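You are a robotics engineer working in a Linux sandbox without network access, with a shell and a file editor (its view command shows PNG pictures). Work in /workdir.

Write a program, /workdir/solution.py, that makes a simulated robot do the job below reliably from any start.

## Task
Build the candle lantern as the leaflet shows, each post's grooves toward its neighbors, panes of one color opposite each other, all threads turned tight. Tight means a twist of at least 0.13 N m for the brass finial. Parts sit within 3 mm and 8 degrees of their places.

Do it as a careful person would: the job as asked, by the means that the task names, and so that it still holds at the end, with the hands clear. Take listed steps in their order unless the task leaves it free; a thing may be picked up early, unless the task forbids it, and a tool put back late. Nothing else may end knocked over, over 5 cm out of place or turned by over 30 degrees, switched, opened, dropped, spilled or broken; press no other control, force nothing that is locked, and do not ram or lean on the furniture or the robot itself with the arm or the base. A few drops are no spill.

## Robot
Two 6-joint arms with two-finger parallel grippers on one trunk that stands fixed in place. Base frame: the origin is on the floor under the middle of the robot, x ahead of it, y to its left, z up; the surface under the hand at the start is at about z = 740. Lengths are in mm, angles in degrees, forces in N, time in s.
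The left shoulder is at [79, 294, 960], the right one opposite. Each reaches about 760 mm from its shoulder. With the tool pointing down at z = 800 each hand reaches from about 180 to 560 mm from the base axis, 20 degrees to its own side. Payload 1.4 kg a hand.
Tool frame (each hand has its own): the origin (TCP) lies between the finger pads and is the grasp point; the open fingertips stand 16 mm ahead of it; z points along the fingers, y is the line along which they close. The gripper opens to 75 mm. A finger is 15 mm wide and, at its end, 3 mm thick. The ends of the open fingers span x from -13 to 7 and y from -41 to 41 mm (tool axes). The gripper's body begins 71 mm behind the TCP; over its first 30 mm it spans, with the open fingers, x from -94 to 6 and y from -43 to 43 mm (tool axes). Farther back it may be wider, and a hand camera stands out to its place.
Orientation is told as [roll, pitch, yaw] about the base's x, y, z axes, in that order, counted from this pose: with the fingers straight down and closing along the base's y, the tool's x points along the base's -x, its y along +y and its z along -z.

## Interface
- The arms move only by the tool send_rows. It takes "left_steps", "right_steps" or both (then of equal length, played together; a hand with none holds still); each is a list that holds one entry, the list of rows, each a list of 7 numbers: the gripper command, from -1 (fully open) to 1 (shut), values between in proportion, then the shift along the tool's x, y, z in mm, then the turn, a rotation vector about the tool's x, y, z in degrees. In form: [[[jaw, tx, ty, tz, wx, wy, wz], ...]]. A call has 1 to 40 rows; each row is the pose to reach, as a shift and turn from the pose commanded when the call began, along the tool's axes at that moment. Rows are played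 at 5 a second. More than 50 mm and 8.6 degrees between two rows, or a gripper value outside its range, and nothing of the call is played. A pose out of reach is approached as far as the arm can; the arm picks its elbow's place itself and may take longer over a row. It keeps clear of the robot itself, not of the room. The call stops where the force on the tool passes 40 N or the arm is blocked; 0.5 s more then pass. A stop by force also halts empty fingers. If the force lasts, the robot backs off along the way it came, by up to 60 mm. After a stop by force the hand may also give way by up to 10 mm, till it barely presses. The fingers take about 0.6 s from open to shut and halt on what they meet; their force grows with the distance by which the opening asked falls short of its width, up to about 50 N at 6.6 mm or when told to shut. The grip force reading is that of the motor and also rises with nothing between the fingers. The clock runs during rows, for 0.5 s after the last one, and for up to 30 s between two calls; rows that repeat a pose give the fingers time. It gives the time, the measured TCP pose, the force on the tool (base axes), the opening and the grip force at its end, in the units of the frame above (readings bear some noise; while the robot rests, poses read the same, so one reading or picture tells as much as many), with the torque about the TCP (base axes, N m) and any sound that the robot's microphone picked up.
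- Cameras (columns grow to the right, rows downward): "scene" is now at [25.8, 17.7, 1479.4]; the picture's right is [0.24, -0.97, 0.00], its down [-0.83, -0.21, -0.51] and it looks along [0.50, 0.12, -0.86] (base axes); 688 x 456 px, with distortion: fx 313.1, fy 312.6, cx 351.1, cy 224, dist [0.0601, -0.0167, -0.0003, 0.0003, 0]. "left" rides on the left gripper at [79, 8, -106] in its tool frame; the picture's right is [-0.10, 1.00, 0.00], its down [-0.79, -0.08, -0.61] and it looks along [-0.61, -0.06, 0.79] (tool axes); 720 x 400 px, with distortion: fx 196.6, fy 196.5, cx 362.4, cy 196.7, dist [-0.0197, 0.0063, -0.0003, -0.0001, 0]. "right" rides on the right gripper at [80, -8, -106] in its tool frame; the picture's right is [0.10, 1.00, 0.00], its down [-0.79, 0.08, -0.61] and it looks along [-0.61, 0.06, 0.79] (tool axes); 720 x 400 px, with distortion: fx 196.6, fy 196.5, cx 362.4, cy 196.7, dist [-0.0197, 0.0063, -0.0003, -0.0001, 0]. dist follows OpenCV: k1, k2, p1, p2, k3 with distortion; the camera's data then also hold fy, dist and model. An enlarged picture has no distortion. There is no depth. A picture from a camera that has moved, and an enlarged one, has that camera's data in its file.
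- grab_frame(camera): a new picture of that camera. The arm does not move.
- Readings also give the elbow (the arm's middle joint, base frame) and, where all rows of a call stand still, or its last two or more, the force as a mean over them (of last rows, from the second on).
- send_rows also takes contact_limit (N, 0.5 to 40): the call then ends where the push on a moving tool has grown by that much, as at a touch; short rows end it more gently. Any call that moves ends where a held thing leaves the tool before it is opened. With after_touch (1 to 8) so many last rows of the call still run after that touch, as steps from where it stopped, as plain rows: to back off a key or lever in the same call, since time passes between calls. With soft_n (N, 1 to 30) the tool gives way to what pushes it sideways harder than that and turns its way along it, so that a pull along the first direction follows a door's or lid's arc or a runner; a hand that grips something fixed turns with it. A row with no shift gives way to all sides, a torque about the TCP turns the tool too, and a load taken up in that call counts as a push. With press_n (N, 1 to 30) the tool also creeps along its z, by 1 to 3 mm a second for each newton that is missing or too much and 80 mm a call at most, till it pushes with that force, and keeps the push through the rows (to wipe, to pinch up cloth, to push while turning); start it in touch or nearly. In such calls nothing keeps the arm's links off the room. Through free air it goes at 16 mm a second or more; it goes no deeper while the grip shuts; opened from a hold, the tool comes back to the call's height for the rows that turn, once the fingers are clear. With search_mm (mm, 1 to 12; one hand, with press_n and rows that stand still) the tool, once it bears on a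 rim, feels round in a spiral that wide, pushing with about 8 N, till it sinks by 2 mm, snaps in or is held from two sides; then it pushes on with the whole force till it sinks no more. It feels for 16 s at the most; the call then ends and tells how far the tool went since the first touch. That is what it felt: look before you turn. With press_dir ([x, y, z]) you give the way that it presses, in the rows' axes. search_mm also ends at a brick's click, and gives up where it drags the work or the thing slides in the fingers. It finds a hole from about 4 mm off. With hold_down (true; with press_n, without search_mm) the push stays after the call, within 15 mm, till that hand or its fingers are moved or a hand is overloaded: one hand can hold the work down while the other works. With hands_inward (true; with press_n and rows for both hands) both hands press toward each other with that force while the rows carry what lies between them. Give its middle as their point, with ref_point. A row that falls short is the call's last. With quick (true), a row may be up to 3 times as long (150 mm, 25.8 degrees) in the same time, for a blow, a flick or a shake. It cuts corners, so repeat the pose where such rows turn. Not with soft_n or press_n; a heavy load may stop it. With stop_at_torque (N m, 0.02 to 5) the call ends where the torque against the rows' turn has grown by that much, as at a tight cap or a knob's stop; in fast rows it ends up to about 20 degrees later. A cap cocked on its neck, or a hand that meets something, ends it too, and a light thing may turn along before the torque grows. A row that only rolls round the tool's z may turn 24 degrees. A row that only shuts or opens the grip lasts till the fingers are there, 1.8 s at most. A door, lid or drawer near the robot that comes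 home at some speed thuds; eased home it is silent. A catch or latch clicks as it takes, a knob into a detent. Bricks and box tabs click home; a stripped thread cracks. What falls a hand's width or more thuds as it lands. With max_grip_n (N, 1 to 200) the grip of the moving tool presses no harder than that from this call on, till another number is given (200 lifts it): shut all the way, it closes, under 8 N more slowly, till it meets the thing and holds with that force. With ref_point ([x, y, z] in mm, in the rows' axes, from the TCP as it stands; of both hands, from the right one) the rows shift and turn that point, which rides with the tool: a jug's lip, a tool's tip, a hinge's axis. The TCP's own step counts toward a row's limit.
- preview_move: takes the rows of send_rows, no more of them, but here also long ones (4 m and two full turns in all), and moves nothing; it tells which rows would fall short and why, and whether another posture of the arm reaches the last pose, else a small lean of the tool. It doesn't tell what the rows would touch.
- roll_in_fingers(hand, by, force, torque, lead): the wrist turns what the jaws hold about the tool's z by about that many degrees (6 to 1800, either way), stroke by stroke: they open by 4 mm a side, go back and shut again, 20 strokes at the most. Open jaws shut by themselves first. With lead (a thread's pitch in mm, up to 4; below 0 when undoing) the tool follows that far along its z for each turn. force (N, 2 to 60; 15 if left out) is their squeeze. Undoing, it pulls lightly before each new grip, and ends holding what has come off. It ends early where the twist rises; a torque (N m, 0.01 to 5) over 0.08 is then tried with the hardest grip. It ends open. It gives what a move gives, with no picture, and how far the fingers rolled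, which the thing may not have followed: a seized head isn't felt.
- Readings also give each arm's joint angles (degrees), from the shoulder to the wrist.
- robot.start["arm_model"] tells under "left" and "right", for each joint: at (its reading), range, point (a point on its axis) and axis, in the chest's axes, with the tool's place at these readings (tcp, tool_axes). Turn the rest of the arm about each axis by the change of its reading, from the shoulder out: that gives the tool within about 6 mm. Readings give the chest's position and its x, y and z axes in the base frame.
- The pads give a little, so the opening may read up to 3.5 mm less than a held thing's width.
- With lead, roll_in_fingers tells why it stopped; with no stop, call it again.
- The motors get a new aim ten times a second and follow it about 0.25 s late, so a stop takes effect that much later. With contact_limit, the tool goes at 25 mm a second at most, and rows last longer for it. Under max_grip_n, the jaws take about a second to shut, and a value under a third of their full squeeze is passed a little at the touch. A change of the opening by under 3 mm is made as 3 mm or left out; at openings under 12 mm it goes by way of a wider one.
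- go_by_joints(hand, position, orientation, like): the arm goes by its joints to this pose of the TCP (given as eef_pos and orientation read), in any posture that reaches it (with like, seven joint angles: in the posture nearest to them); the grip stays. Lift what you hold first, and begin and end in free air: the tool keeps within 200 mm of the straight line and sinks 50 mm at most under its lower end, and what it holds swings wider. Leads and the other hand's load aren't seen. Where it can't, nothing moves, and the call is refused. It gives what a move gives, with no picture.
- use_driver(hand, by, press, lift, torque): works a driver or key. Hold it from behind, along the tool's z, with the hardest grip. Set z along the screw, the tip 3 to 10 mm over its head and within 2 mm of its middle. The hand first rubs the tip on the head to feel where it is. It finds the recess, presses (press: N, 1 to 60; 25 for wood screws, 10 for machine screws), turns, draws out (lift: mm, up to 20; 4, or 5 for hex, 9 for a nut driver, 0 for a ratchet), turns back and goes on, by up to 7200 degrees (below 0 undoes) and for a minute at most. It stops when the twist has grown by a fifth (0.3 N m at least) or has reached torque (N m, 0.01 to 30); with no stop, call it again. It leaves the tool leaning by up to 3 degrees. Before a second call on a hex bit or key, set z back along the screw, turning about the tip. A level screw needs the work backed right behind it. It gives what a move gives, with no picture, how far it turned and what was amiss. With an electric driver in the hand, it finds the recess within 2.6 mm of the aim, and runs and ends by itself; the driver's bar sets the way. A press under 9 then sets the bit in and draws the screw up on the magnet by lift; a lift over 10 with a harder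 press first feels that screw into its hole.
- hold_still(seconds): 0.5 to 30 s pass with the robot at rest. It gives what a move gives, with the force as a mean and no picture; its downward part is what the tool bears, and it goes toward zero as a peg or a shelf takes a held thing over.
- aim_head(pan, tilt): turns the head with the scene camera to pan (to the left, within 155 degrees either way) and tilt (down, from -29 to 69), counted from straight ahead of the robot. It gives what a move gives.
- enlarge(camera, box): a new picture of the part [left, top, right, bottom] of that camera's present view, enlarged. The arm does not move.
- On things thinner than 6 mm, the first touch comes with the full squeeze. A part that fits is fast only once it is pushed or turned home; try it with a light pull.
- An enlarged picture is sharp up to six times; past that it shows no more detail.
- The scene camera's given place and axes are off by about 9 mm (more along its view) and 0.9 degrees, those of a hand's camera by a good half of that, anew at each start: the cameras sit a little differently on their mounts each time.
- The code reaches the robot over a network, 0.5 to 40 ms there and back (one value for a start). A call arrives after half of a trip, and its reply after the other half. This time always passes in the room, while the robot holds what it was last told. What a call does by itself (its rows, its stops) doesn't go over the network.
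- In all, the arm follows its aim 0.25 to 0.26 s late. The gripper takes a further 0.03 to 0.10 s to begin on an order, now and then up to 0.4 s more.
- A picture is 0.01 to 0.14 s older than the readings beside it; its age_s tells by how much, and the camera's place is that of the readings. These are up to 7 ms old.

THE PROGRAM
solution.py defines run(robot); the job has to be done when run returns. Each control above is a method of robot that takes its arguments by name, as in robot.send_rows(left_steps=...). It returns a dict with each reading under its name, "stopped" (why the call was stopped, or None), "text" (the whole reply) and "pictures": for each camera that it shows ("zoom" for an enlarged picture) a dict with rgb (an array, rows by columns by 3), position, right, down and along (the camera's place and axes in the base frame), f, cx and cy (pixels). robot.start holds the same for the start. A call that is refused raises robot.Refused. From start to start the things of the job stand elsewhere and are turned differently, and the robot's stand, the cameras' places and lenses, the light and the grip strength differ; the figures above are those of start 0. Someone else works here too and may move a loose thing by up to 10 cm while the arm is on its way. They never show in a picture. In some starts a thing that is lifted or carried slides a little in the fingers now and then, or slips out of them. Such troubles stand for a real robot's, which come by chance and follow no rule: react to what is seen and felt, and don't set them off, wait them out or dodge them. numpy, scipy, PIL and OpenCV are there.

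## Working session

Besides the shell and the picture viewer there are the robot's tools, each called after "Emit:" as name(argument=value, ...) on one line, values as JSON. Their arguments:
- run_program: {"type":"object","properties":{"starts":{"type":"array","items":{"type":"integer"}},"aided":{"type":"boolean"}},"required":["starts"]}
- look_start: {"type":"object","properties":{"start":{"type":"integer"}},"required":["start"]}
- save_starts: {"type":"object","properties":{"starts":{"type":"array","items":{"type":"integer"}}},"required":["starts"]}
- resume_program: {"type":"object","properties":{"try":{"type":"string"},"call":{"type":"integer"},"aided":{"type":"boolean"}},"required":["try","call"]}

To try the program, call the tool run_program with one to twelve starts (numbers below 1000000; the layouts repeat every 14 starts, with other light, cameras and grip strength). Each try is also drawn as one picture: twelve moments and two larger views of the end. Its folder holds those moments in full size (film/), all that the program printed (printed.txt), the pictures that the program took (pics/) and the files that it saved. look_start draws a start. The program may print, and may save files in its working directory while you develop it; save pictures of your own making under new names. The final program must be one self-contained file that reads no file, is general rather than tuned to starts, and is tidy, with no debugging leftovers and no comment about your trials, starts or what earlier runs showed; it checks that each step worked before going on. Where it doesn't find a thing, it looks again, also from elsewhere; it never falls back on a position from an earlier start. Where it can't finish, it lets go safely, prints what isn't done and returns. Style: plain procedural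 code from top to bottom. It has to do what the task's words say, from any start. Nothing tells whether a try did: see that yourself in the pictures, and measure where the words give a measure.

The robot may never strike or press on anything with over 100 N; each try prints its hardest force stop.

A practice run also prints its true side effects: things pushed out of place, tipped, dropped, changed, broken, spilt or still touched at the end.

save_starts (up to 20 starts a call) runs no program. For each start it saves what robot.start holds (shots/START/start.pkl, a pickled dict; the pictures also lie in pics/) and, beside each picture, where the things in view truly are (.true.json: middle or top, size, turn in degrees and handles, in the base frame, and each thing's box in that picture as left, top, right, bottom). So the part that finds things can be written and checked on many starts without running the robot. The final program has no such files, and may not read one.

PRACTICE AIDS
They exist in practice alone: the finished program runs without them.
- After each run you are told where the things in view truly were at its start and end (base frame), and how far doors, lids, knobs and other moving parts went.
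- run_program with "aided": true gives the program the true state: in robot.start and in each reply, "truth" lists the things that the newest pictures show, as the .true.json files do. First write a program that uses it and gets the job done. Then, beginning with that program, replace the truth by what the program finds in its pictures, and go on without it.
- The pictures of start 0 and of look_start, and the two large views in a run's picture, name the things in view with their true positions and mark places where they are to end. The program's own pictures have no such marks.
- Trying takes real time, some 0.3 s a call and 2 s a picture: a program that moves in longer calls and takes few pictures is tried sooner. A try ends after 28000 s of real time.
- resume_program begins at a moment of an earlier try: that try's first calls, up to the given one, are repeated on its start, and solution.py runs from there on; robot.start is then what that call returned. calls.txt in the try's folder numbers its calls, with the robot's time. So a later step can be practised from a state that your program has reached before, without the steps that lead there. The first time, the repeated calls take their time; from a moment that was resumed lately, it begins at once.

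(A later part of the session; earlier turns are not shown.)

```bash
cd /workdir/src; cat p1_kin.py p2_shapes.py
```

```text
"""Builds the candle lantern.

The program keeps a small model of the table: each thing has a shape and a pose, and the poses are fitted to the
edges and colours in the pictures. Both arms are first calibrated against that model. Each part is then taken,
lined up with its place under the eyes of the hand cameras, set in by feel and checked.
Lengths are in mm, angles in degrees, forces in N. A pose is a 4 x 4 matrix.
"""
from functools import lru_cache
from types import SimpleNamespace as Record

import cv2
import numpy as np
from scipy.optimize import least_squares
from scipy.sparse.csgraph import dijkstra
from scipy.spatial import ConvexHull, cKDTree
from scipy.spatial.transform import Rotation

TABLE = 740.
SIDE = {'left': 1., 'right': -1.}
OTHER = {'left': 'right', 'right': 'left'}
JOINT_LOW = np.array([-148., -88., 20., -88., 2., -118.])
JOINT_HIGH = np.array([173., 118., 175., 88., 178., 118.])
UP = np.array([0., 0., 1.])
FINGERS_DOWN = np.diag([-1., 1., -1.])

world = Record(robot=None, reply=None, bodies={}, arms={}, lenses={}, random=np.random.default_rng(0))


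class Trouble(Exception):
    """A step did not go as planned."""


# ---------------------------------------------------------------- poses

def rotation(vector):
    vector = np.asarray(vector, float)
    matrices = Rotation.from_rotvec(vector.reshape(-1, 3), degrees=True).as_matrix()
    return matrices.reshape(vector.shape[:-1] + (3, 3))


def about(axis, angle):
    return rotation(np.asarray(angle, float)[..., None] * axis)


def pose(position=(0, 0, 0), axes=np.eye(3)):
    position = np.asarray(position, float)
    T = np.zeros(np.broadcast_shapes(position.shape[:-1], axes.shape[:-2]) + (4, 4))
    T[..., :3, :3], T[..., :3, 3], T[..., 3, 3] = axes, position, 1
    return T


def upright(position=(0, 0, 0), yaw=0.):
    return pose(position, about(UP, yaw))


def tool(position, yaw=0., tilt=0.):
    """A hand whose fingers point down, swung by tilt toward the direction yaw."""
    return pose(position, about(UP, yaw) @ about([0, -1, 0], tilt) @ FINGERS_DOWN)


def raised(T, height):
    return pose(np.asarray(height, float)[..., None] * UP) @ T


def inverse(T):
    axes = np.swapaxes(T[..., :3, :3], -1, -2)
    return pose(-(axes @ T[..., :3, 3:])[..., 0], axes)


def apply(T, points):
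    return np.asarray(points, float) @ np.swapaxes(T[..., :3, :3], -1, -2) + T[..., None, :3, 3]


def from_six(six):
    six = np.asarray(six, float)
    return pose(six[..., :3], rotation(six[..., 3:]))


def to_six(T):
    turn = Rotation.from_matrix(T[..., :3, :3].reshape(-1, 3, 3)).as_rotvec(degrees=True)
    return np.concatenate([T[..., :3, 3], turn.reshape(T.shape[:-2] + (3,))], -1)


def length(vector):
    return np.linalg.norm(vector, axis=-1)


def wrap(angle, period=360.):
    return (angle + period / 2) % period - period / 2


def yaw_of(T):
    return np.degrees(np.arctan2(T[..., 1, 0] - T[..., 0, 1], T[..., 0, 0] + T[..., 1, 1]))


def lean_of(T):
    return np.degrees(np.arccos(np.clip(T[..., 2, 2], -1, 1)))


def bearing(vector):
    return np.degrees(np.arctan2(vector[..., 1], vector[..., 0]))


def between(A, B, step, turn=7.):
    """Poses along the straight way from A to B, without A."""
    six = to_six(inverse(A) @ B)
    count = int(np.ceil(max(length(six[:3]) / step, length(six[3:]) / turn, 1e-6)))
    return A @ from_six(np.arange(1, count + 1)[:, None] / count * six)


# ---------------------------------------------------------------- arms

def shoulder(hand):
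    return np.array([60., 300. * SIDE[hand], 960.])


def arm_plane(azimuth):
    """The normal of the arm's plane, and a function for the direction in it at an angle from the vertical."""
    ahead = about(UP, azimuth)
    return ahead[..., 1], lambda a: np.sin(np.radians(a))[..., None] * ahead[..., 0] + np.cos(np.radians(a))[..., None] * UP


def chain(hand, joints):
    """The pose of the tool, and the places of shoulder, elbow and the two wrist joints."""
    side = SIDE[hand]
    q = np.moveaxis(np.asarray(joints, float), -1, 0)
    normal, way = arm_plane(-side * q[0])
    root = shoulder(hand) + 20 * way(90.)
    elbow = root + 264 * way(q[1])
    bend = elbow + 245 * way(q[1] + q[2]) + 60 * way(q[1] + q[2] - 90)
    pitch = q[1] + q[2] + q[3]
    wrist = bend + 74 * way(pitch)
    axes = about(side * way(pitch - 90), q[4] - 90) @ np.stack([-way(pitch - 90), normal, way(pitch)], -1)
    axes = axes @ about(UP, -side * q[5])
    return pose(wrist + axes @ [44, 0, 166.6], axes), np.stack([root, elbow, bend, wrist], -2)


def solve_joints(hand, T):
    """The joint angles for a pose of the tool; not a number where it is out of reach."""
    side = SIDE[hand]
    x, z = T[..., :3, 0], T[..., :3, 2]
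    wrist = T[..., :3, 3] - 44 * x - 166.6 * z - shoulder(hand)
    azimuth = bearing(wrist)
    normal, way = arm_plane(azimuth)
    pitch = wrap(np.degrees(np.arctan2((z * way(90.)).sum(-1), z[..., 2])) - 108) + 108
    bend = wrist - 20 * way(90.) - 74 * way(pitch)
    forearm = np.hypot(245, 60)
    cosine = (length(bend) ** 2 - 264 ** 2 - forearm ** 2) / (2 * 264 * forearm)
    fold = np.arccos(np.where(np.abs(cosine) <= 1, cosine, np.nan))
    q1 = np.degrees(np.arctan2((bend * way(90.)).sum(-1), bend[..., 2])
                    - np.arctan2(forearm * np.sin(fold), 264 + forearm * cosine))
    q2 = np.degrees(fold + np.arctan2(60, 245))
    q4 = 90 + side * np.degrees(np.arcsin(np.clip((z * normal).sum(-1), -1, 1)))
    back = -way(pitch - 90)
    q5 = -side * np.degrees(np.arctan2((np.cross(back, x) * z).sum(-1), (back * x).sum(-1)))
    return np.stack([-side * azimuth, q1, q2, pitch - q1 - q2, q4, q5], -1)


def joints_for(hand, T):
    """The true joint angles that bring the tool to a true pose."""
    return solve_joints(hand, pose(-world.arms[hand].shift) @ T)


def tool_at(hand, joints):
    return pose(world.arms[hand].shift) @ chain(hand, joints)[0]


def slack(hand, joints):
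    """How far the joints are from their limits, both truly and as they read; negative out of reach."""
    both = np.stack([joints, joints - world.arms[hand].offsets])
    return np.nan_to_num(np.minimum(both - JOINT_LOW, JOINT_HIGH - both).min((0, -1)), nan=-99.)


def arm_balls(hand, joints):
    """The middles of balls of radius BALL that cover the arm from the shoulder to the wrist."""
    points = chain(hand, joints)[1] + world.arms[hand].shift
    share = np.linspace(0, 1, 6, endpoint=False)[:, None]
    links = [points[..., i:i + 1, :] * (1 - share) + points[..., i + 1:i + 2, :] * share for i in (0, 1)]
    return np.concatenate(links + [points[..., 2:, :]], -2)


# ---------------------------------------------------------------- shapes
# A shape has convex solids (for hiding, colour and clearance) and the edges that show in pictures.

BALL = 52.
CORNERS = np.array([(1, 1), (-1, 1), (-1, -1), (1, -1)])
BASE_TOP, POCKET_FLOOR, RECESS_FLOOR, ROD_TOP, ROD_PITCH = 20., 15., 16., 159., 50.
POST_HEIGHT, PANE_HEIGHT, FRAME_HEIGHT, CUP_FLOOR = 124., 119., 10., 3.
HOLDER_TOP, RACK_FLOOR, RACK_TOP = 12., 8., 28.
PEGS, SLOTS = (-75, -25, 25, 75), (-67.5, -22.5, 22.5, 67.5)


def rectangle(half_x, half_y, x=0., y=0.):
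    return CORNERS * (half_x, half_y) + (x, y)


def circle(radius, x=0., y=0., count=12):
    angle = np.arange(count) * 2 * np.pi / count
    return np.column_stack([x + radius * np.cos(angle), y + radius * np.sin(angle)])


def at_height(outline, z):
    return np.column_stack([outline, np.full(len(outline), z)])


def prism(outline, low, high):
    return np.vstack([at_height(outline, low), at_height(outline, high)])


def rim(outline, z):
    points = at_height(outline, z)
    return list(zip(points, np.roll(points, -1, 0)))


def ring(radius, z, x=0., y=0.):
    return rim(circle(radius, x, y, int(16 + 4 * radius)), z)


def cage(outline, low, high, bevel=.4):
    low, high = low + bevel, high - bevel
    return rim(outline, low) + rim(outline, high) + list(zip(at_height(outline, low), at_height(outline, high)))


def line_points(lines, spacing=1.):
    """Points along lines, and the direction of the line at each."""
    points, ways = [np.zeros((0, 3))], [np.zeros((0, 3))]
    for start, end in np.array(lines, float):
        count = max(int(length(end - start) / spacing), 1)
        points.append(start + (end - start) * (np.arange(count)[:, None] + .5) / count)
        ways.append(np.tile((end - start) / length(end - start), (count, 1)))
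    return np.vstack(points), np.vstack(ways)


def faces_of(corners):
    """The planes of a convex solid, as rows of normal and offset."""
    planes = ConvexHull(corners).equations
    return planes[np.unique(planes.round(4) + 0., axis=0, return_index=True)[1]]


def skin_of(corners, spacing=7.):
    """Points spread over a convex solid."""
    points = []
    for a, b, c in corners[ConvexHull(corners).simplices]:
        count = int(np.ceil(max(length(a - b), length(b - c), length(c - a)) / spacing * 1.5))
        i, j = np.array([(i, j) for i in range(count + 1) for j in range(count + 1 - i)]).T / count
        points.append(a + i[:, None] * (b - a) + j[:, None] * (c - a))
    points = np.vstack(points)
    return points[np.unique((points // spacing).astype(int), axis=0, return_index=True)[1]]


def shape(colour, solids, lines=(), tubes=(), balls=()):
    """Tubes are upright, as x, y, low, high and radius; balls lie on the axis, as height and radius."""
    outer = [prism(circle(r, x, y), low, high) for x, y, low, high, r in tubes]
    solids = [np.asarray(solid, float) for solid in solids] + outer
    corners = np.vstack(solids)
    low, high = corners.min(0), corners.max(0)
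    skins = [skin_of(solid) for solid in solids]
    points, ways = line_points(lines) if len(lines) else (np.zeros((0, 3)),) * 2
    box = prism(rectangle(*(high - low)[:2] / 2, *(high + low)[:2] / 2), low[2], high[2])
    return Record(colour=colour, solids=solids, faces=[faces_of(solid) for solid in solids], skin=np.vstack(skins),
                  paint=np.vstack(skins[:max(len(solids) - len(outer), 1)]), points=points, ways=ways, tubes=tubes,
                  balls=balls, box=box, middle=(low + high) / 2, radius=length(high - low) / 2)


def base_shape():
    lines = cage(rectangle(69.8, 69.8), 0, BASE_TOP) + ring(26.1, BASE_TOP - .4)
    for x, y in CORNERS * ROD_PITCH:
        lines += rim(rectangle(10.85, 10.85, x, y), BASE_TOP - .4) + ring(1.5, ROD_TOP - .2, x, y)
    rods = [(x, y, BASE_TOP, ROD_TOP - 1, 2.25) for x, y in CORNERS * ROD_PITCH]
    return shape('walnut', [prism(rectangle(70, 70), 0, BASE_TOP)], lines, rods)


def frame_shape():
    lines = cage(rectangle(70, 70), 0, FRAME_HEIGHT) + cage(rectangle(38.2, 38.2), 0, FRAME_HEIGHT)
    for x, y in CORNERS * ROD_PITCH:
        lines += ring(3.45, FRAME_HEIGHT - .4, x, y)
    bars = [rectangle(70, 16, 0, 54 * s) for s in (1, -1)] + [rectangle(16, 70, 54 * s, 0) for s in (1, -1)]
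    return shape('walnut', [prism(bar, 0, FRAME_HEIGHT) for bar in bars], lines)


def post_shape():
    """The grooves are in the faces toward +x and +y."""
    g, d = 3., 4.5
    outline = np.array([(-10, -10), (10, -10), (10, -g), (d, -g), (d, g), (10, g), (10, 10), (g, 10), (g, d), (-g, d),
                        (-g, 10), (-10, 10)])
    blocks = [rectangle((x + 10) / 2, (y + 10) / 2, (x - 10) / 2, (y - 10) / 2) for x, y in ((d, d), (10, -g), (-g, 10))]
    blocks.append(rectangle((10 - g) / 2, (10 - g) / 2, (10 + g) / 2, (10 + g) / 2))
    return shape('pine', [prism(block, 0, POST_HEIGHT) for block in blocks],
                 cage(outline * .992, 0, POST_HEIGHT) + ring(2.8, POST_HEIGHT))


def block_shape(colour, blocks):
    return shape(colour, [prism(*block) for block in blocks], sum((cage(*block) for block in blocks), []))


def rack_shape():
    ridges = [(rectangle(55, 4.4, 0, y + 7.5 * s), RACK_FLOOR, RACK_TOP) for y in SLOTS for s in (1, -1)]
    return block_shape('pine', [(rectangle(55, 90), 0, RACK_FLOOR)] + ridges)


@lru_cache
def hand_shape(side, opening):
    solids = [prism(rectangle(50, 43, -44), -90, -70), prism(circle(30, -44), -140, -90),
              prism(rectangle(14, 19, -81), -112, -90), prism(circle(50, -46), -200, -140),
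              prism(rectangle(46, 9, 30, 5 * side), -132, -118), prism(rectangle(17, 14, 85, 8 * side), -141, -107)]
    lines = []
    for s in (1, -1):
        flip = np.array([1, s, 1])
        sections = [(16, -6, 5, 2.5), (-6, -20, 7, 5.5), (-40, -60, 8, 19), (-56, -94, 8, 24), (-71, -94, 8, 24)]
        slices = [at_height(np.array([(x, opening / 2 + y) for x in (low, high) for y in (0, thick)]), z) * flip
                  for z, low, high, thick in sections]
        solids += [np.vstack(slices[:2]), np.vstack(slices[1:3]), np.vstack(slices[2:])]
        lines += list((FINGER_EDGES + (0, opening / 2, 0)) * flip)
    solids.append(prism(rectangle(50, opening / 2 + 1, -44), -71, -61))
    return shape('grey', solids, lines)


FINGER_EDGES = np.array([[(6, 2.5, 14), (6, 5, -4)], [(6, 6, -7), (6, 20, -45)], [(3, 0, 16), (-4, 0, 16)], [(-8, 0, 13), (-50, 0, -35)]])
SHAPES = {
    'base': base_shape(),
    'frame': frame_shape(),
    'post': post_shape(),
    'holder': block_shape('pine', [(rectangle(100, 28), 0, HOLDER_TOP)]),
    'rack': rack_shape(),
    'pink pane': block_shape('pink', [(rectangle(44.5, 2.5), 0, PANE_HEIGHT)]),
    'teal pane': block_shape('teal', [(rectangle(44.5, 2.5), 0, PANE_HEIGHT)]),
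    'cup': shape('brass', [], ring(24.7, .3) + ring(24.7, 18) + ring(22.4, 18), [(0, 0, 0, 18, 24.8)]),
    'candle': shape('ivory', [], ring(20, 0) + ring(20, 60), [(0, 0, 0, 60, 20)]),
    'finial': shape('brass', [], ring(10.6, .2) + ring(10.6, 12), [(0, 0, 0, 12, 10.7)], [(18.9, 6.3)]),
}


# ---------------------------------------------------------------- the model of the table
# A body lies at the pose "local" in its parent: on the table, in a holder, in the lantern or in a hand.

def add_body(name, kind, local, parent=None):
    world.bodies[name] = Record(name=name, kind=kind, shape=SHAPES.get(kind), local=local, parent=parent)
    return world.bodies[name]


def where(body):
    return body.local if body.parent is None else where(body.parent) @ body.local


def put(body, T):
    body.local = T if body.parent is None else inverse(where(body.parent)) @ T


def attach(body, parent):
    T = where(body)
    body.parent = parent
    put(body, T)


def lineage(body):
    return [] if body is None else [body] + lineage(body.parent)


def family(root):
    """A body with all that it carries."""
    return [b for b in world.bodies.values() if b.shape and any(a is root for a in lineage(b))]


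def things(*kinds):
    return [b for b in world.bodies.values() if b.kind in (kinds or SHAPES)]


def spot(body):
    return where(body)[:3, 3]
```

```bash
cd /workdir/src; cat p3_move.py p4_see.py
```

```text
# ---------------------------------------------------------------- moving

def command(name, **arguments):
    reply = getattr(world.robot, name)(**arguments)
    if 'clock' in reply:
        world.reply = reply
        note_readings()
    return reply


def read_pose(hand):
    axes = Rotation.from_euler('xyz', world.reply[hand + '_orientation'], degrees=True).as_matrix()
    return pose(world.reply[hand + '_eef_pos'], axes @ FINGERS_DOWN)


def note_readings():
    for hand, arm in world.arms.items():
        joints = solve_joints(hand, read_pose(hand))
        if np.isnan(joints).any():
            joints = np.delete(world.reply[hand + '_joint angles'], 2)
        arm.joints = joints + arm.offsets
        arm.opening = world.reply[hand + '_grip_width']
        arm.force = np.array(world.reply[hand + '_force'])
        arm.body.local = tool_at(hand, arm.joints)
        arm.body.shape = hand_shape(SIDE[hand], round(max(arm.opening, 0), 1))


def hand_pose(hand):
    return world.arms[hand].body.local


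def aim_of(hand):
    """The true pose that the arm was last told to take."""
    arm = world.arms[hand]
    joints = solve_joints(hand, arm.aim) + arm.offsets
    return tool_at(hand, arm.joints if np.isnan(joints).any() else joints)


def load_of(hand):
    return next((b for b in things() if b.parent is world.arms[hand].body), None)


def play(hand, joints, **options):
    """Sends the arm through these true joint angles. Gives the reason if it was stopped."""
    arm = world.arms[hand]
    if np.isnan(joints).any():
        raise Trouble('a pose is out of reach')
    poses = chain(hand, joints - arm.offsets)[0]
    for first in range(0, len(poses), 40):
        part = poses[first:first + 40]
        rows = [[arm.jaw] + row for row in to_six(inverse(arm.aim) @ part).tolist()]
        stopped = command('send_rows', **{hand + '_steps': [rows]}, **options)['stopped']
        miss = to_six(inverse(part[-1]) @ read_pose(hand))
        astray = length(miss[:3]) > 8 or length(miss[3:]) > 2
        arm.aim = read_pose(hand) if stopped or astray else part[-1] @ from_six(0 * miss)
        if stopped or astray:
            return stopped or 'fell short'
    return None


def glide(hand, T, step=20., **options):
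    """Moves the tool along a straight line."""
    return play(hand, joints_for(hand, between(aim_of(hand), T, step)), **options)


def set_jaws(hand, opening, rows=1, **options):
    arm = world.arms[hand]
    arm.jaw = float(np.clip(1 - 2 * opening / 75, -1, 1))
    command('send_rows', **{hand + '_steps': [[[arm.jaw, 0, 0, 0, 0, 0, 0]] * rows]}, **options)


def surroundings(hand, ignore=()):
    """Points on all that this arm must keep clear of."""
    own = family(world.arms[hand].body) + list(ignore)
    points = [apply(where(b), b.shape.skin) for b in world.bodies.values() if b.shape and not any(b is o for o in own)]
    ball = skin_of(prism(circle(BALL, count=6), -BALL / 2, BALL / 2), 30)
    trunk = [(0, 0, z) for z in range(750, 1450, 50)] + [shoulder(h) - z * UP for h in SIDE for z in (0, 50, 100)]
    middles = np.vstack([arm_balls(OTHER[hand], world.arms[OTHER[hand]].joints), trunk])
    points = np.vstack(points + [(middles[:, None] + ball).reshape(-1, 3)])
    return Record(points=points, tree=cKDTree(points))


def stack_faces(faces):
    most = max(len(f) for f in faces)
    return np.array([f[np.arange(most) % len(f)] for f in faces])


def bulk(solids):
    corners = np.vstack(solids)
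    return Record(faces=stack_faces([faces_of(s) for s in solids]), corners=corners, low=corners.min(0), high=corners.max(0))


def hand_bulk(hand, opening):
    return bulk(hand_shape(SIDE[hand], round(opening)).solids)


def loaded_bulk(hand):
    arm = world.arms[hand]
    loads = [apply(inverse(hand_pose(hand)) @ where(b), b.shape.box) for b in family(arm.body)[1:]]
    return bulk(arm.body.shape.solids + loads)


def clearance(hand, joints, mover, around, most=30.):
    """For each set of joint angles, the gap between the arm and the table or the points around, up to most."""
    T = tool_at(hand, joints)
    gaps = np.minimum(apply(T, mover.corners)[..., 2].min(-1) - TABLE + 3, most)
    gaps = np.minimum(gaps, around.tree.query(arm_balls(hand, joints)[:, 8:], distance_upper_bound=BALL + most)[0].min(-1) - BALL)
    middles = apply(T, [(mover.low + mover.high) / 2])[:, 0]
    for i, near in enumerate(around.tree.query_ball_point(middles, length(mover.high - mover.low) / 2 + most)):
        points = apply(inverse(T[i]), around.points[near])
        points = points[((points > mover.low - most) & (points < mover.high + most)).all(-1)]
        if len(points):
            gaps[i] = min(gaps[i], (mover.faces[..., :3] @ points.T + mover.faces[..., 3:]).max(1).min())
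    return gaps


def sweep(hand, joints):
    """The places of the tool, the camera side of the hand and the elbow: their travel measures a move."""
    T, points = chain(hand, joints)
    return np.concatenate([apply(T, [(0, 0, 0), (90, 0, -110), (-90, 0, -60)]), points[..., 1:2, :]], -2)


def joint_steps(hand, start, end, step, turn=7.5):
    fine = start + (end - start) * np.linspace(0, 1, 13)[:, None]
    T = chain(hand, fine)[0]
    count = 12 * max(length(np.diff(sweep(hand, fine), axis=0)).max() / step,
                     length(to_six(inverse(T[:-1]) @ T[1:])[:, 3:]).max() / turn, 1e-3)
    count = int(np.ceil(count))
    return start + (end - start) * (np.arange(1, count + 1) / count)[:, None]


def find_route(hand, goal, margin):
    """Joint angles to pass through on a free way to the goal, or None."""
    start = world.arms[hand].joints
    mover, around = loaded_bulk(hand), surroundings(hand)
    ends = np.array([start, goal])
    end_gaps, end_sweeps = clearance(hand, ends, mover, around, margin), sweep(hand, ends)

    def free(joints):
        away = length(sweep(hand, joints)[:, None] - end_sweeps).max(-1)
        need = np.minimum((np.maximum(end_gaps, -1) - 2 + .15 * away).min(-1), margin)
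        return clearance(hand, joints, mover, around, margin) >= need - 1e-6

    def passable(a, b):
        steps = joint_steps(hand, a, b, 14.)
        return all(free(steps[k::4]).all() for k in range(min(4, len(steps))))

    if passable(start, goal):
        return [goal]
    for spread in (12, 25, 40):
        share = np.clip(world.random.uniform(-.3, 1.3, (90, 1)), 0, 1)
        vias = start + (goal - start) * share + world.random.normal((0, -1, 0, 0, 0, 0), .7, (90, 6)) * spread
        vias = vias[slack(hand, vias) > 2]
        nodes = np.vstack([ends, vias[free(vias)]])
        places = sweep(hand, nodes)
        cost = length(places[:, None] - places).max(-1) + np.abs(nodes[:, None] - nodes).max(-1) + 20
        cost[0, 1] = cost[1, 0] = np.inf
        checked = set()
        for _ in range(60):
            distance, before = dijkstra(cost, indices=1, return_predecessors=True)
            if np.isinf(distance[0]):
                break
            way = [0]
            while way[-1] != 1:
                way.append(before[way[-1]])
            for a, b in zip(way, way[1:]):
                if (a, b) not in checked and not passable(nodes[a], nodes[b]):
                    cost[a, b] = cost[b, a] = np.inf
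                    break
                checked.add((a, b))
            else:
                return nodes[way[1:]]
    return None


def travel(hand, goal, margin=22.):
    """Takes the arm to these joint angles, round all that is known."""
    route = None if np.isnan(goal).any() else find_route(hand, goal, margin)
    if route is None:
        raise Trouble('no free way for the %s arm' % hand)
    step = 30. if load_of(hand) else 45.
    ends = [world.arms[hand].joints] + list(route)
    stopped = play(hand, np.vstack([joint_steps(hand, a, b, step) for a, b in zip(ends, ends[1:])]))
    if stopped:
        raise Trouble('the %s arm was stopped: %s' % (hand, stopped))


def park(hand):
    """Swings the arm aside, out of the way and out of the scene camera's view."""
    goal = joints_for(hand, tool(shoulder(hand) + (20, 270 * SIDE[hand], 90), 85 * SIDE[hand], 30))
    if np.abs(goal - world.arms[hand].joints).max() > 10:
        travel(hand, goal)


def begin(robot):
    world.robot, world.reply = robot, robot.start
    world.bodies.clear()
    for camera, picture in robot.start['pictures'].items():
        world.lenses[camera] = Record(size=np.array(picture['rgb'].shape[1::-1]), f=picture['f'],
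                                      centre=np.array([picture['cx'], picture['cy']]), k1=picture.get('dist', [0])[0],
                                      table=np.array([210., 205., 185.]))
    for hand in SIDE:
        body = add_body(hand + ' hand', 'hand', read_pose(hand))
        mount = inverse(read_pose(hand)) @ camera_pose(robot.start['pictures'][hand])
        add_body(hand, 'camera', mount, body)
        world.arms[hand] = Record(body=body, mount=mount, aim=read_pose(hand), jaw=-1., errors=np.zeros(15),
                                  offsets=np.zeros(6), shift=np.zeros(3))
    note_readings()


# ---------------------------------------------------------------- pictures

def camera_pose(picture):
    u, _, v = np.linalg.svd(np.column_stack([picture['right'], picture['down'], picture['along']]))
    return pose(picture['position'], u @ v)


def snap(camera, points, pad=12.):
    """An enlarged picture of the part of a camera's view that holds these points."""
    lens = world.lenses[camera]
    seen = apply(inverse(where(world.bodies[camera])), points)
    slope = np.clip(seen[:, :2] / np.maximum(seen[:, 2:], 1), -2.2, 2.2)
    pixels = np.clip(slope * (1 + lens.k1 * (slope ** 2).sum(1, keepdims=True)) * lens.f + lens.centre, 0, lens.size)
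    half = np.clip(np.ptp(pixels, axis=0) / 2 + pad, lens.size / 12, lens.size / 2)
    middle = np.clip((pixels.min(0) + pixels.max(0)) / 2, half, lens.size - half)
    box = np.concatenate([middle - half, middle + half])
    return as_picture(camera, command('enlarge', camera=camera, box=box.tolist())['pictures']['zoom'])


def as_picture(camera, data):
    return Record(camera=world.bodies[camera], rgb=data['rgb'], f=data['f'], centre=np.array([data['cx'], data['cy']]),
                  smooth=cv2.GaussianBlur(data['rgb'].astype(np.float32), (0, 0), .7), size=np.array(data['rgb'].shape[1::-1]),
                  maps={})


def corners_of(bodies):
    return np.vstack([apply(where(b), b.shape.box) for b in bodies])


def project(picture, seen):
    return seen[..., :2] / np.maximum(seen[..., 2:], 1.) * picture.f + picture.centre


def inside(picture, seen, border=3):
    pixels = project(picture, seen)
    return (seen[..., 2] > 25) & ((pixels > border) & (pixels < picture.size - 1 - border)).all(-1)


def blockers(picture):
    """The faces of all solids that may hide something in this picture, in the camera's frame."""
    back, faces = inverse(where(picture.camera)), [np.array([[0, 0, 1., 1e6]])]
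    for body in world.bodies.values():
        if body.shape:
            T = back @ where(body)
            seen = apply(T, body.shape.box)
            pixels = project(picture, seen)
            if (seen[:, 2] > 0).any() and (pixels.max(0) > 0).all() and (pixels.min(0) < picture.size).all():
                faces += [f @ inverse(T) for f in body.shape.faces]
    if picture.camera.parent is None:
        ball = faces_of(prism(circle(BALL, count=6), -BALL, BALL))
        for hand, arm in world.arms.items():
            faces += [ball @ pose(-middle) for middle in apply(back, arm_balls(hand, arm.joints))]
    return stack_faces(faces).astype(np.float32)


def unhidden(faces, seen):
    """Which points, given in the camera's frame, have a free line of sight."""
    slope = faces[..., :3] @ seen.T.astype(np.float32)
    slope[np.abs(slope) < 1e-6] = 1e-6
    cross = -(faces[..., 3:] + .3) / slope
    enter, leave = np.where(slope < 0, cross, -np.inf).max(1), np.where(slope > 0, cross, np.inf).min(1)
    return ~((enter < leave) & (enter < 1) & (enter > .1)).any(0)


def outline(form, eye, spacing):
    """Points on the edges and silhouettes of a shape as seen from eye, and their directions."""
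    stride, lines = max(int(spacing), 1), []
    for x, y, low, high, radius in form.tubes:
        toward = np.arctan2(eye[1] - y, eye[0] - x)
        aside = np.arccos(min(radius / np.hypot(eye[0] - x, eye[1] - y), 1))
        for angle in (toward - aside, toward + aside):
            lines.append(prism([(x + radius * np.cos(angle), y + radius * np.sin(angle))], low, high))
    for height, radius in form.balls:
        across = np.linalg.svd([eye - height * UP])[2][1:]
        points = circle(radius, count=20) @ across + height * UP
        lines += list(zip(points, np.roll(points, 1, 0)))
    points, ways = line_points(lines, stride)
    return np.vstack([form.points[stride // 2::stride], points]), np.vstack([form.ways[stride // 2::stride], ways])


def edges_in(picture, body, faces, pixels=7.):
    """The visible edge points of a body in the camera's frame, and the normals of the edges in the picture."""
    T = inverse(where(picture.camera)) @ where(body)
    spacing = min(pixels * length(apply(T, [body.shape.middle])[0]) / picture.f, body.shape.radius / 8)
    points, ways = outline(body.shape, inverse(T)[:3, 3], spacing)
    seen, ways = apply(T, points), ways @ T[:3, :3].T
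    shown = inside(picture, seen)
    seen, ways = seen[shown], ways[shown]
    along = project(picture, seen + .1 * ways) - project(picture, seen)
    shown = unhidden(faces, seen) & (length(along) > .015 * picture.f / length(seen))
    return seen[shown], (along[shown] / length(along[shown])[:, None])[:, ::-1] * (-1, 1)


def nearest_edges(picture, pixels, normals, spread):
    """How far along each normal the likeliest edge of the picture lies, and how clear it is (0 to 1)."""
    reach = int(np.ceil(2.5 * spread)) + 1
    steps = np.arange(-reach - 1, reach + 2)
    profile = 0
    for shift in range(-2, 3):
        grid = ((pixels + shift * normals[:, ::-1] * (1, -1))[:, None] + steps[:, None] * normals[:, None]).astype(np.float32)
        profile = profile + cv2.remap(picture.smooth, grid[..., 0], grid[..., 1], cv2.INTER_LINEAR, borderMode=cv2.BORDER_REPLICATE) / 5
    slope = length(profile[:, 2:] - profile[:, :-2]) / 2
    contrast = slope[:, 1:-1] / (cv2.blur(profile.mean(2), (9, 1), borderType=cv2.BORDER_REPLICATE)[:, 2:-2] + 25)
    peak = (slope[:, 1:-1] >= slope[:, :-2]) & (slope[:, 1:-1] > slope[:, 2:]) & (contrast > .012)
    score = peak * np.sqrt(np.minimum(contrast, .15)) * np.exp(-.5 * (steps[2:-2] / spread) ** 2)
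    i, j = np.arange(len(pixels)), score.argmax(1)
    a, b, c = slope[i, j], slope[i, j + 1], slope[i, j + 2]
    offset = steps[j + 2] + np.clip(.5 * (a - c) / np.minimum(a - 2 * b + c, -1e-6), -1, 1)
    return offset, peak[i, j] * np.minimum(contrast[i, j] / .06, 1)


def fit(pictures, bodies, freedom, spreads=(4, 3, 2, 1.5, 1.2)):
    """Moves the bodies named in freedom until the edges of the given bodies lie on those in the pictures.

    freedom holds, for each name, how far that body may be off along and about its own axes. Gives for each body the
    share of its edge points that fit and their number, and the covariance of the moves.
    """
    free = [world.bodies[name] for name in freedom]
    scale = np.concatenate([np.asarray(f, float) for f in freedom.values()])
    origins, moves = [b.local for b in free], np.zeros(len(scale))
    for spread in spreads:
        slopes, offsets, weights, owners = [np.zeros((0, len(scale)))], [[]], [[]], [[]]
        for picture in pictures:
            faces, back = blockers(picture), inverse(where(picture.camera))
            for index, body in enumerate(bodies):
                seen, normals = edges_in(picture, body, faces)
                if len(seen) == 0:
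                    continue
                offset, weight = nearest_edges(picture, project(picture, seen), normals, spread)
                pull = np.column_stack([normals, -(normals * seen[:, :2]).sum(1) / seen[:, 2]]) * picture.f / seen[:, 2:]
                slope = np.zeros((len(seen), len(free), 6))
                for k, mover in enumerate(free):
                    sign = any(b is mover for b in lineage(body)) - any(b is mover for b in lineage(picture.camera))
                    if sign:
                        T = back @ where(mover)
                        slope[:, k] = sign * np.hstack([pull @ T[:3, :3], np.radians(np.cross(seen - T[:3, 3], pull) @ T[:3, :3])])
                slopes.append(slope.reshape(len(seen), -1) * scale)
                offsets.append(offset)
                weights.append(weight)
                owners.append(np.full(len(seen), index))
        slopes, offsets, weights, owners = map(np.concatenate, (slopes, offsets, weights, owners))
        step = np.zeros(len(scale))
        for _ in range(5):
            trust = weights / (1 + (2 * (slopes @ step - offsets) / spread) ** 2) / max(spread, 2) ** 2
            knowledge = slopes.T @ (trust[:, None] * slopes) + np.eye(len(scale))
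            step = np.linalg.solve(knowledge, slopes.T @ (trust * offsets) - moves)
        moves += step
        for body, origin, six in zip(free, origins, (moves * scale).reshape(-1, 6)):
            body.local = origin @ from_six(six)
    good = (np.abs(slopes @ step - offsets) < 1) & (weights > 0)
    count = {b.name: int((owners == i).sum()) for i, b in enumerate(bodies)}
    share = {b.name: good[owners == i].sum() / max(count[b.name], 1) for i, b in enumerate(bodies)}
    return Record(share=share, count=count, overall=good.sum() / max(len(good), 1),
                  covariance=np.linalg.inv(knowledge) * np.outer(scale, scale))


# Colours beside the table's, as the logarithms of brightness, red over green and green over blue: mean and spread.
COLOURS = {'walnut': ((-.9, .26, .21), (.33, .09, .09)), 'pine': ((-.4, .14, .26), (.25, .055, .085)),
           'brass': ((-.8, .25, .85), (.7, .2, .2)), 'pink': ((-.48, .39, -.1), (.35, .16, .1)),
           'teal': ((-.6, -.55, .06), (.4, .25, .1)), 'ivory': ((-.05, .01, .03), (.25, .04, .06)),
           'table': ((-.08, 0, .01), (.17, .03, .04))}


def lookup(picture, image, seen):
    x, y = np.moveaxis(np.clip(project(picture, seen).round(), 0, picture.size - 1).astype(int), -1, 0)
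    return image[y, x]


def note_table_colour(picture):
    grid = np.stack(np.meshgrid(np.arange(330, 660, 10), np.arange(-350, 450, 10), TABLE), -1).reshape(-1, 3)
    seen = apply(inverse(where(picture.camera)), grid)
    seen = seen[inside(picture, seen)]
    colours = lookup(picture, picture.smooth, seen[unhidden(blockers(picture), seen)])
    if len(colours) > 100:
        bright = colours[colours.sum(1) >= np.percentile(colours.sum(1), 40)]
        world.lenses[picture.camera.name].table = np.median(bright, 0)


def colour_map(picture, colour):
    """For each pixel, from 0 to 1, how like this colour it is."""
    if colour not in picture.maps:
        red, green, blue = np.moveaxis(np.log((picture.smooth + 8) / (world.lenses[picture.camera.name].table + 8)), -1, 0)
        features = (red + green + blue) / 3, red - green, np.minimum(green - blue, .9)
        square = sum(((f - mean) / spread) ** 2 for f, mean, spread in zip(features, *COLOURS[colour]))
        picture.maps[colour] = cv2.GaussianBlur(1 / (1 + (square / 4) ** 3), (0, 0), 1.)
    return picture.maps[colour]


def edge_map(picture, blur):
    """For each pixel and eight directions, from 0 to 1, how near an edge with that normal is."""
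    if blur not in picture.maps:
        log = np.log(picture.smooth + 25)
        gx, gy = cv2.Sobel(log, -1, 1, 0) / 8, cv2.Sobel(log, -1, 0, 1) / 8
        xx, xy, yy = (gx * gx).sum(2), (gx * gy).sum(2), (gy * gy).sum(2)
        layers = []
        for angle in np.arange(8) * np.pi / 8:
            across = np.abs(xx * np.cos(angle) ** 2 + xy * np.sin(2 * angle) + yy * np.sin(angle) ** 2)
            layer = np.clip((np.sqrt(across) - 1.5 * np.sqrt(np.abs(xx + yy - across)) - .004) / .035, 0, 1)
            layers.append(cv2.GaussianBlur(cv2.dilate(layer, np.ones((2 * int(blur / 2) + 1,) * 2)), (0, 0), blur / 2 + .3))
        picture.maps[blur] = np.dstack(layers)
    return picture.maps[blur]


def thin(points, count):
    return points[world.random.permutation(len(points))[:count]]


def template(picture, bodies, count=250):
    """What shows of the bodies, in the camera's frame: edge points with normals, and points of each colour."""
    faces, back = blockers(picture), inverse(where(picture.camera))
    edges = thin(np.vstack([np.hstack(edges_in(picture, b, faces)) for b in bodies]), count)
    ways = np.column_stack([edges[:, 4], -edges[:, 3], np.zeros(len(edges))])
    paint = {}
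    for body in bodies:
        seen = apply(back @ where(body), thin(body.shape.paint, 400) * (.92, .92, 1))
        seen = seen[inside(picture, seen)]
        on_top = apply(back @ where(body), body.shape.box)[:, 2].min()
        front = seen * np.minimum(1, max(on_top, 30) / seen[:, 2:]) if len(bodies) == 1 else seen * (1 - 4 / length(seen))[:, None]
        paint.setdefault(body.shape.colour, []).append(seen[unhidden(faces, front)])
    paint = {colour: thin(np.vstack(points), count // 2) for colour, points in paint.items()}
    return Record(edges=edges[:, :3], ways=ways, paint={c: p for c, p in paint.items() if len(p) > 5})


def match(picture, marks, moves, blur):
    """How well a template fits the picture's colours and its edges after each of these moves."""
    colour, edge = np.zeros(len(moves)), np.zeros(len(moves))
    for name, points in marks.paint.items():
        seen = apply(moves, points)
        colour += (lookup(picture, colour_map(picture, name), seen) * inside(picture, seen, 0)).mean(-1) / len(marks.paint)
    if blur and len(marks.edges):
        seen = apply(moves, marks.edges)
        pixels = project(picture, seen)
        sector = np.round((bearing(project(picture, apply(moves, marks.edges + marks.ways)) - pixels) + 90) / 22.5).astype(int) % 8
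        x, y = np.moveaxis(np.clip(pixels.round(), 0, picture.size - 1).astype(int), -1, 0)
        edge = (edge_map(picture, blur)[y, x, sector] * inside(picture, seen, 0)).mean(-1)
    return colour, edge


def search(pictures, bodies, mover, spread, rounds=4, count=600):
    """Tries random moves of mover and keeps the one after which the bodies fit the pictures best."""
    views = [(p, template(p, bodies), inverse(where(p.camera)) @ where(mover)) for p in pictures]
    middle, spread = np.zeros(6), np.asarray(spread, float)
    width = spread.copy()
    for blur in [6] * (rounds - 2) + [2, 2]:
        sixes = np.vstack([np.zeros(6), middle, middle + world.random.normal(0, 1, (count, 6)) * width])
        score = -.004 * ((sixes / (spread + 1e-9)) ** 2).sum(1)
        for picture, marks, T in views:
            moves = inverse(from_six(sixes)) if mover is picture.camera else T @ from_six(sixes) @ inverse(T)
            score += sum(match(picture, marks, moves, blur)) / len(views)
        best = sixes[np.argsort(-score)[:12]]
        middle, width = best[0], .7 * best.std(0) + .1 * width
    mover.local = mover.local @ from_six(middle)
    return score.max()


def on_table(shift, turn, lift=1e-3, lean=1e-3):
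    return np.array([shift, shift, lift, lean, lean, turn])
```

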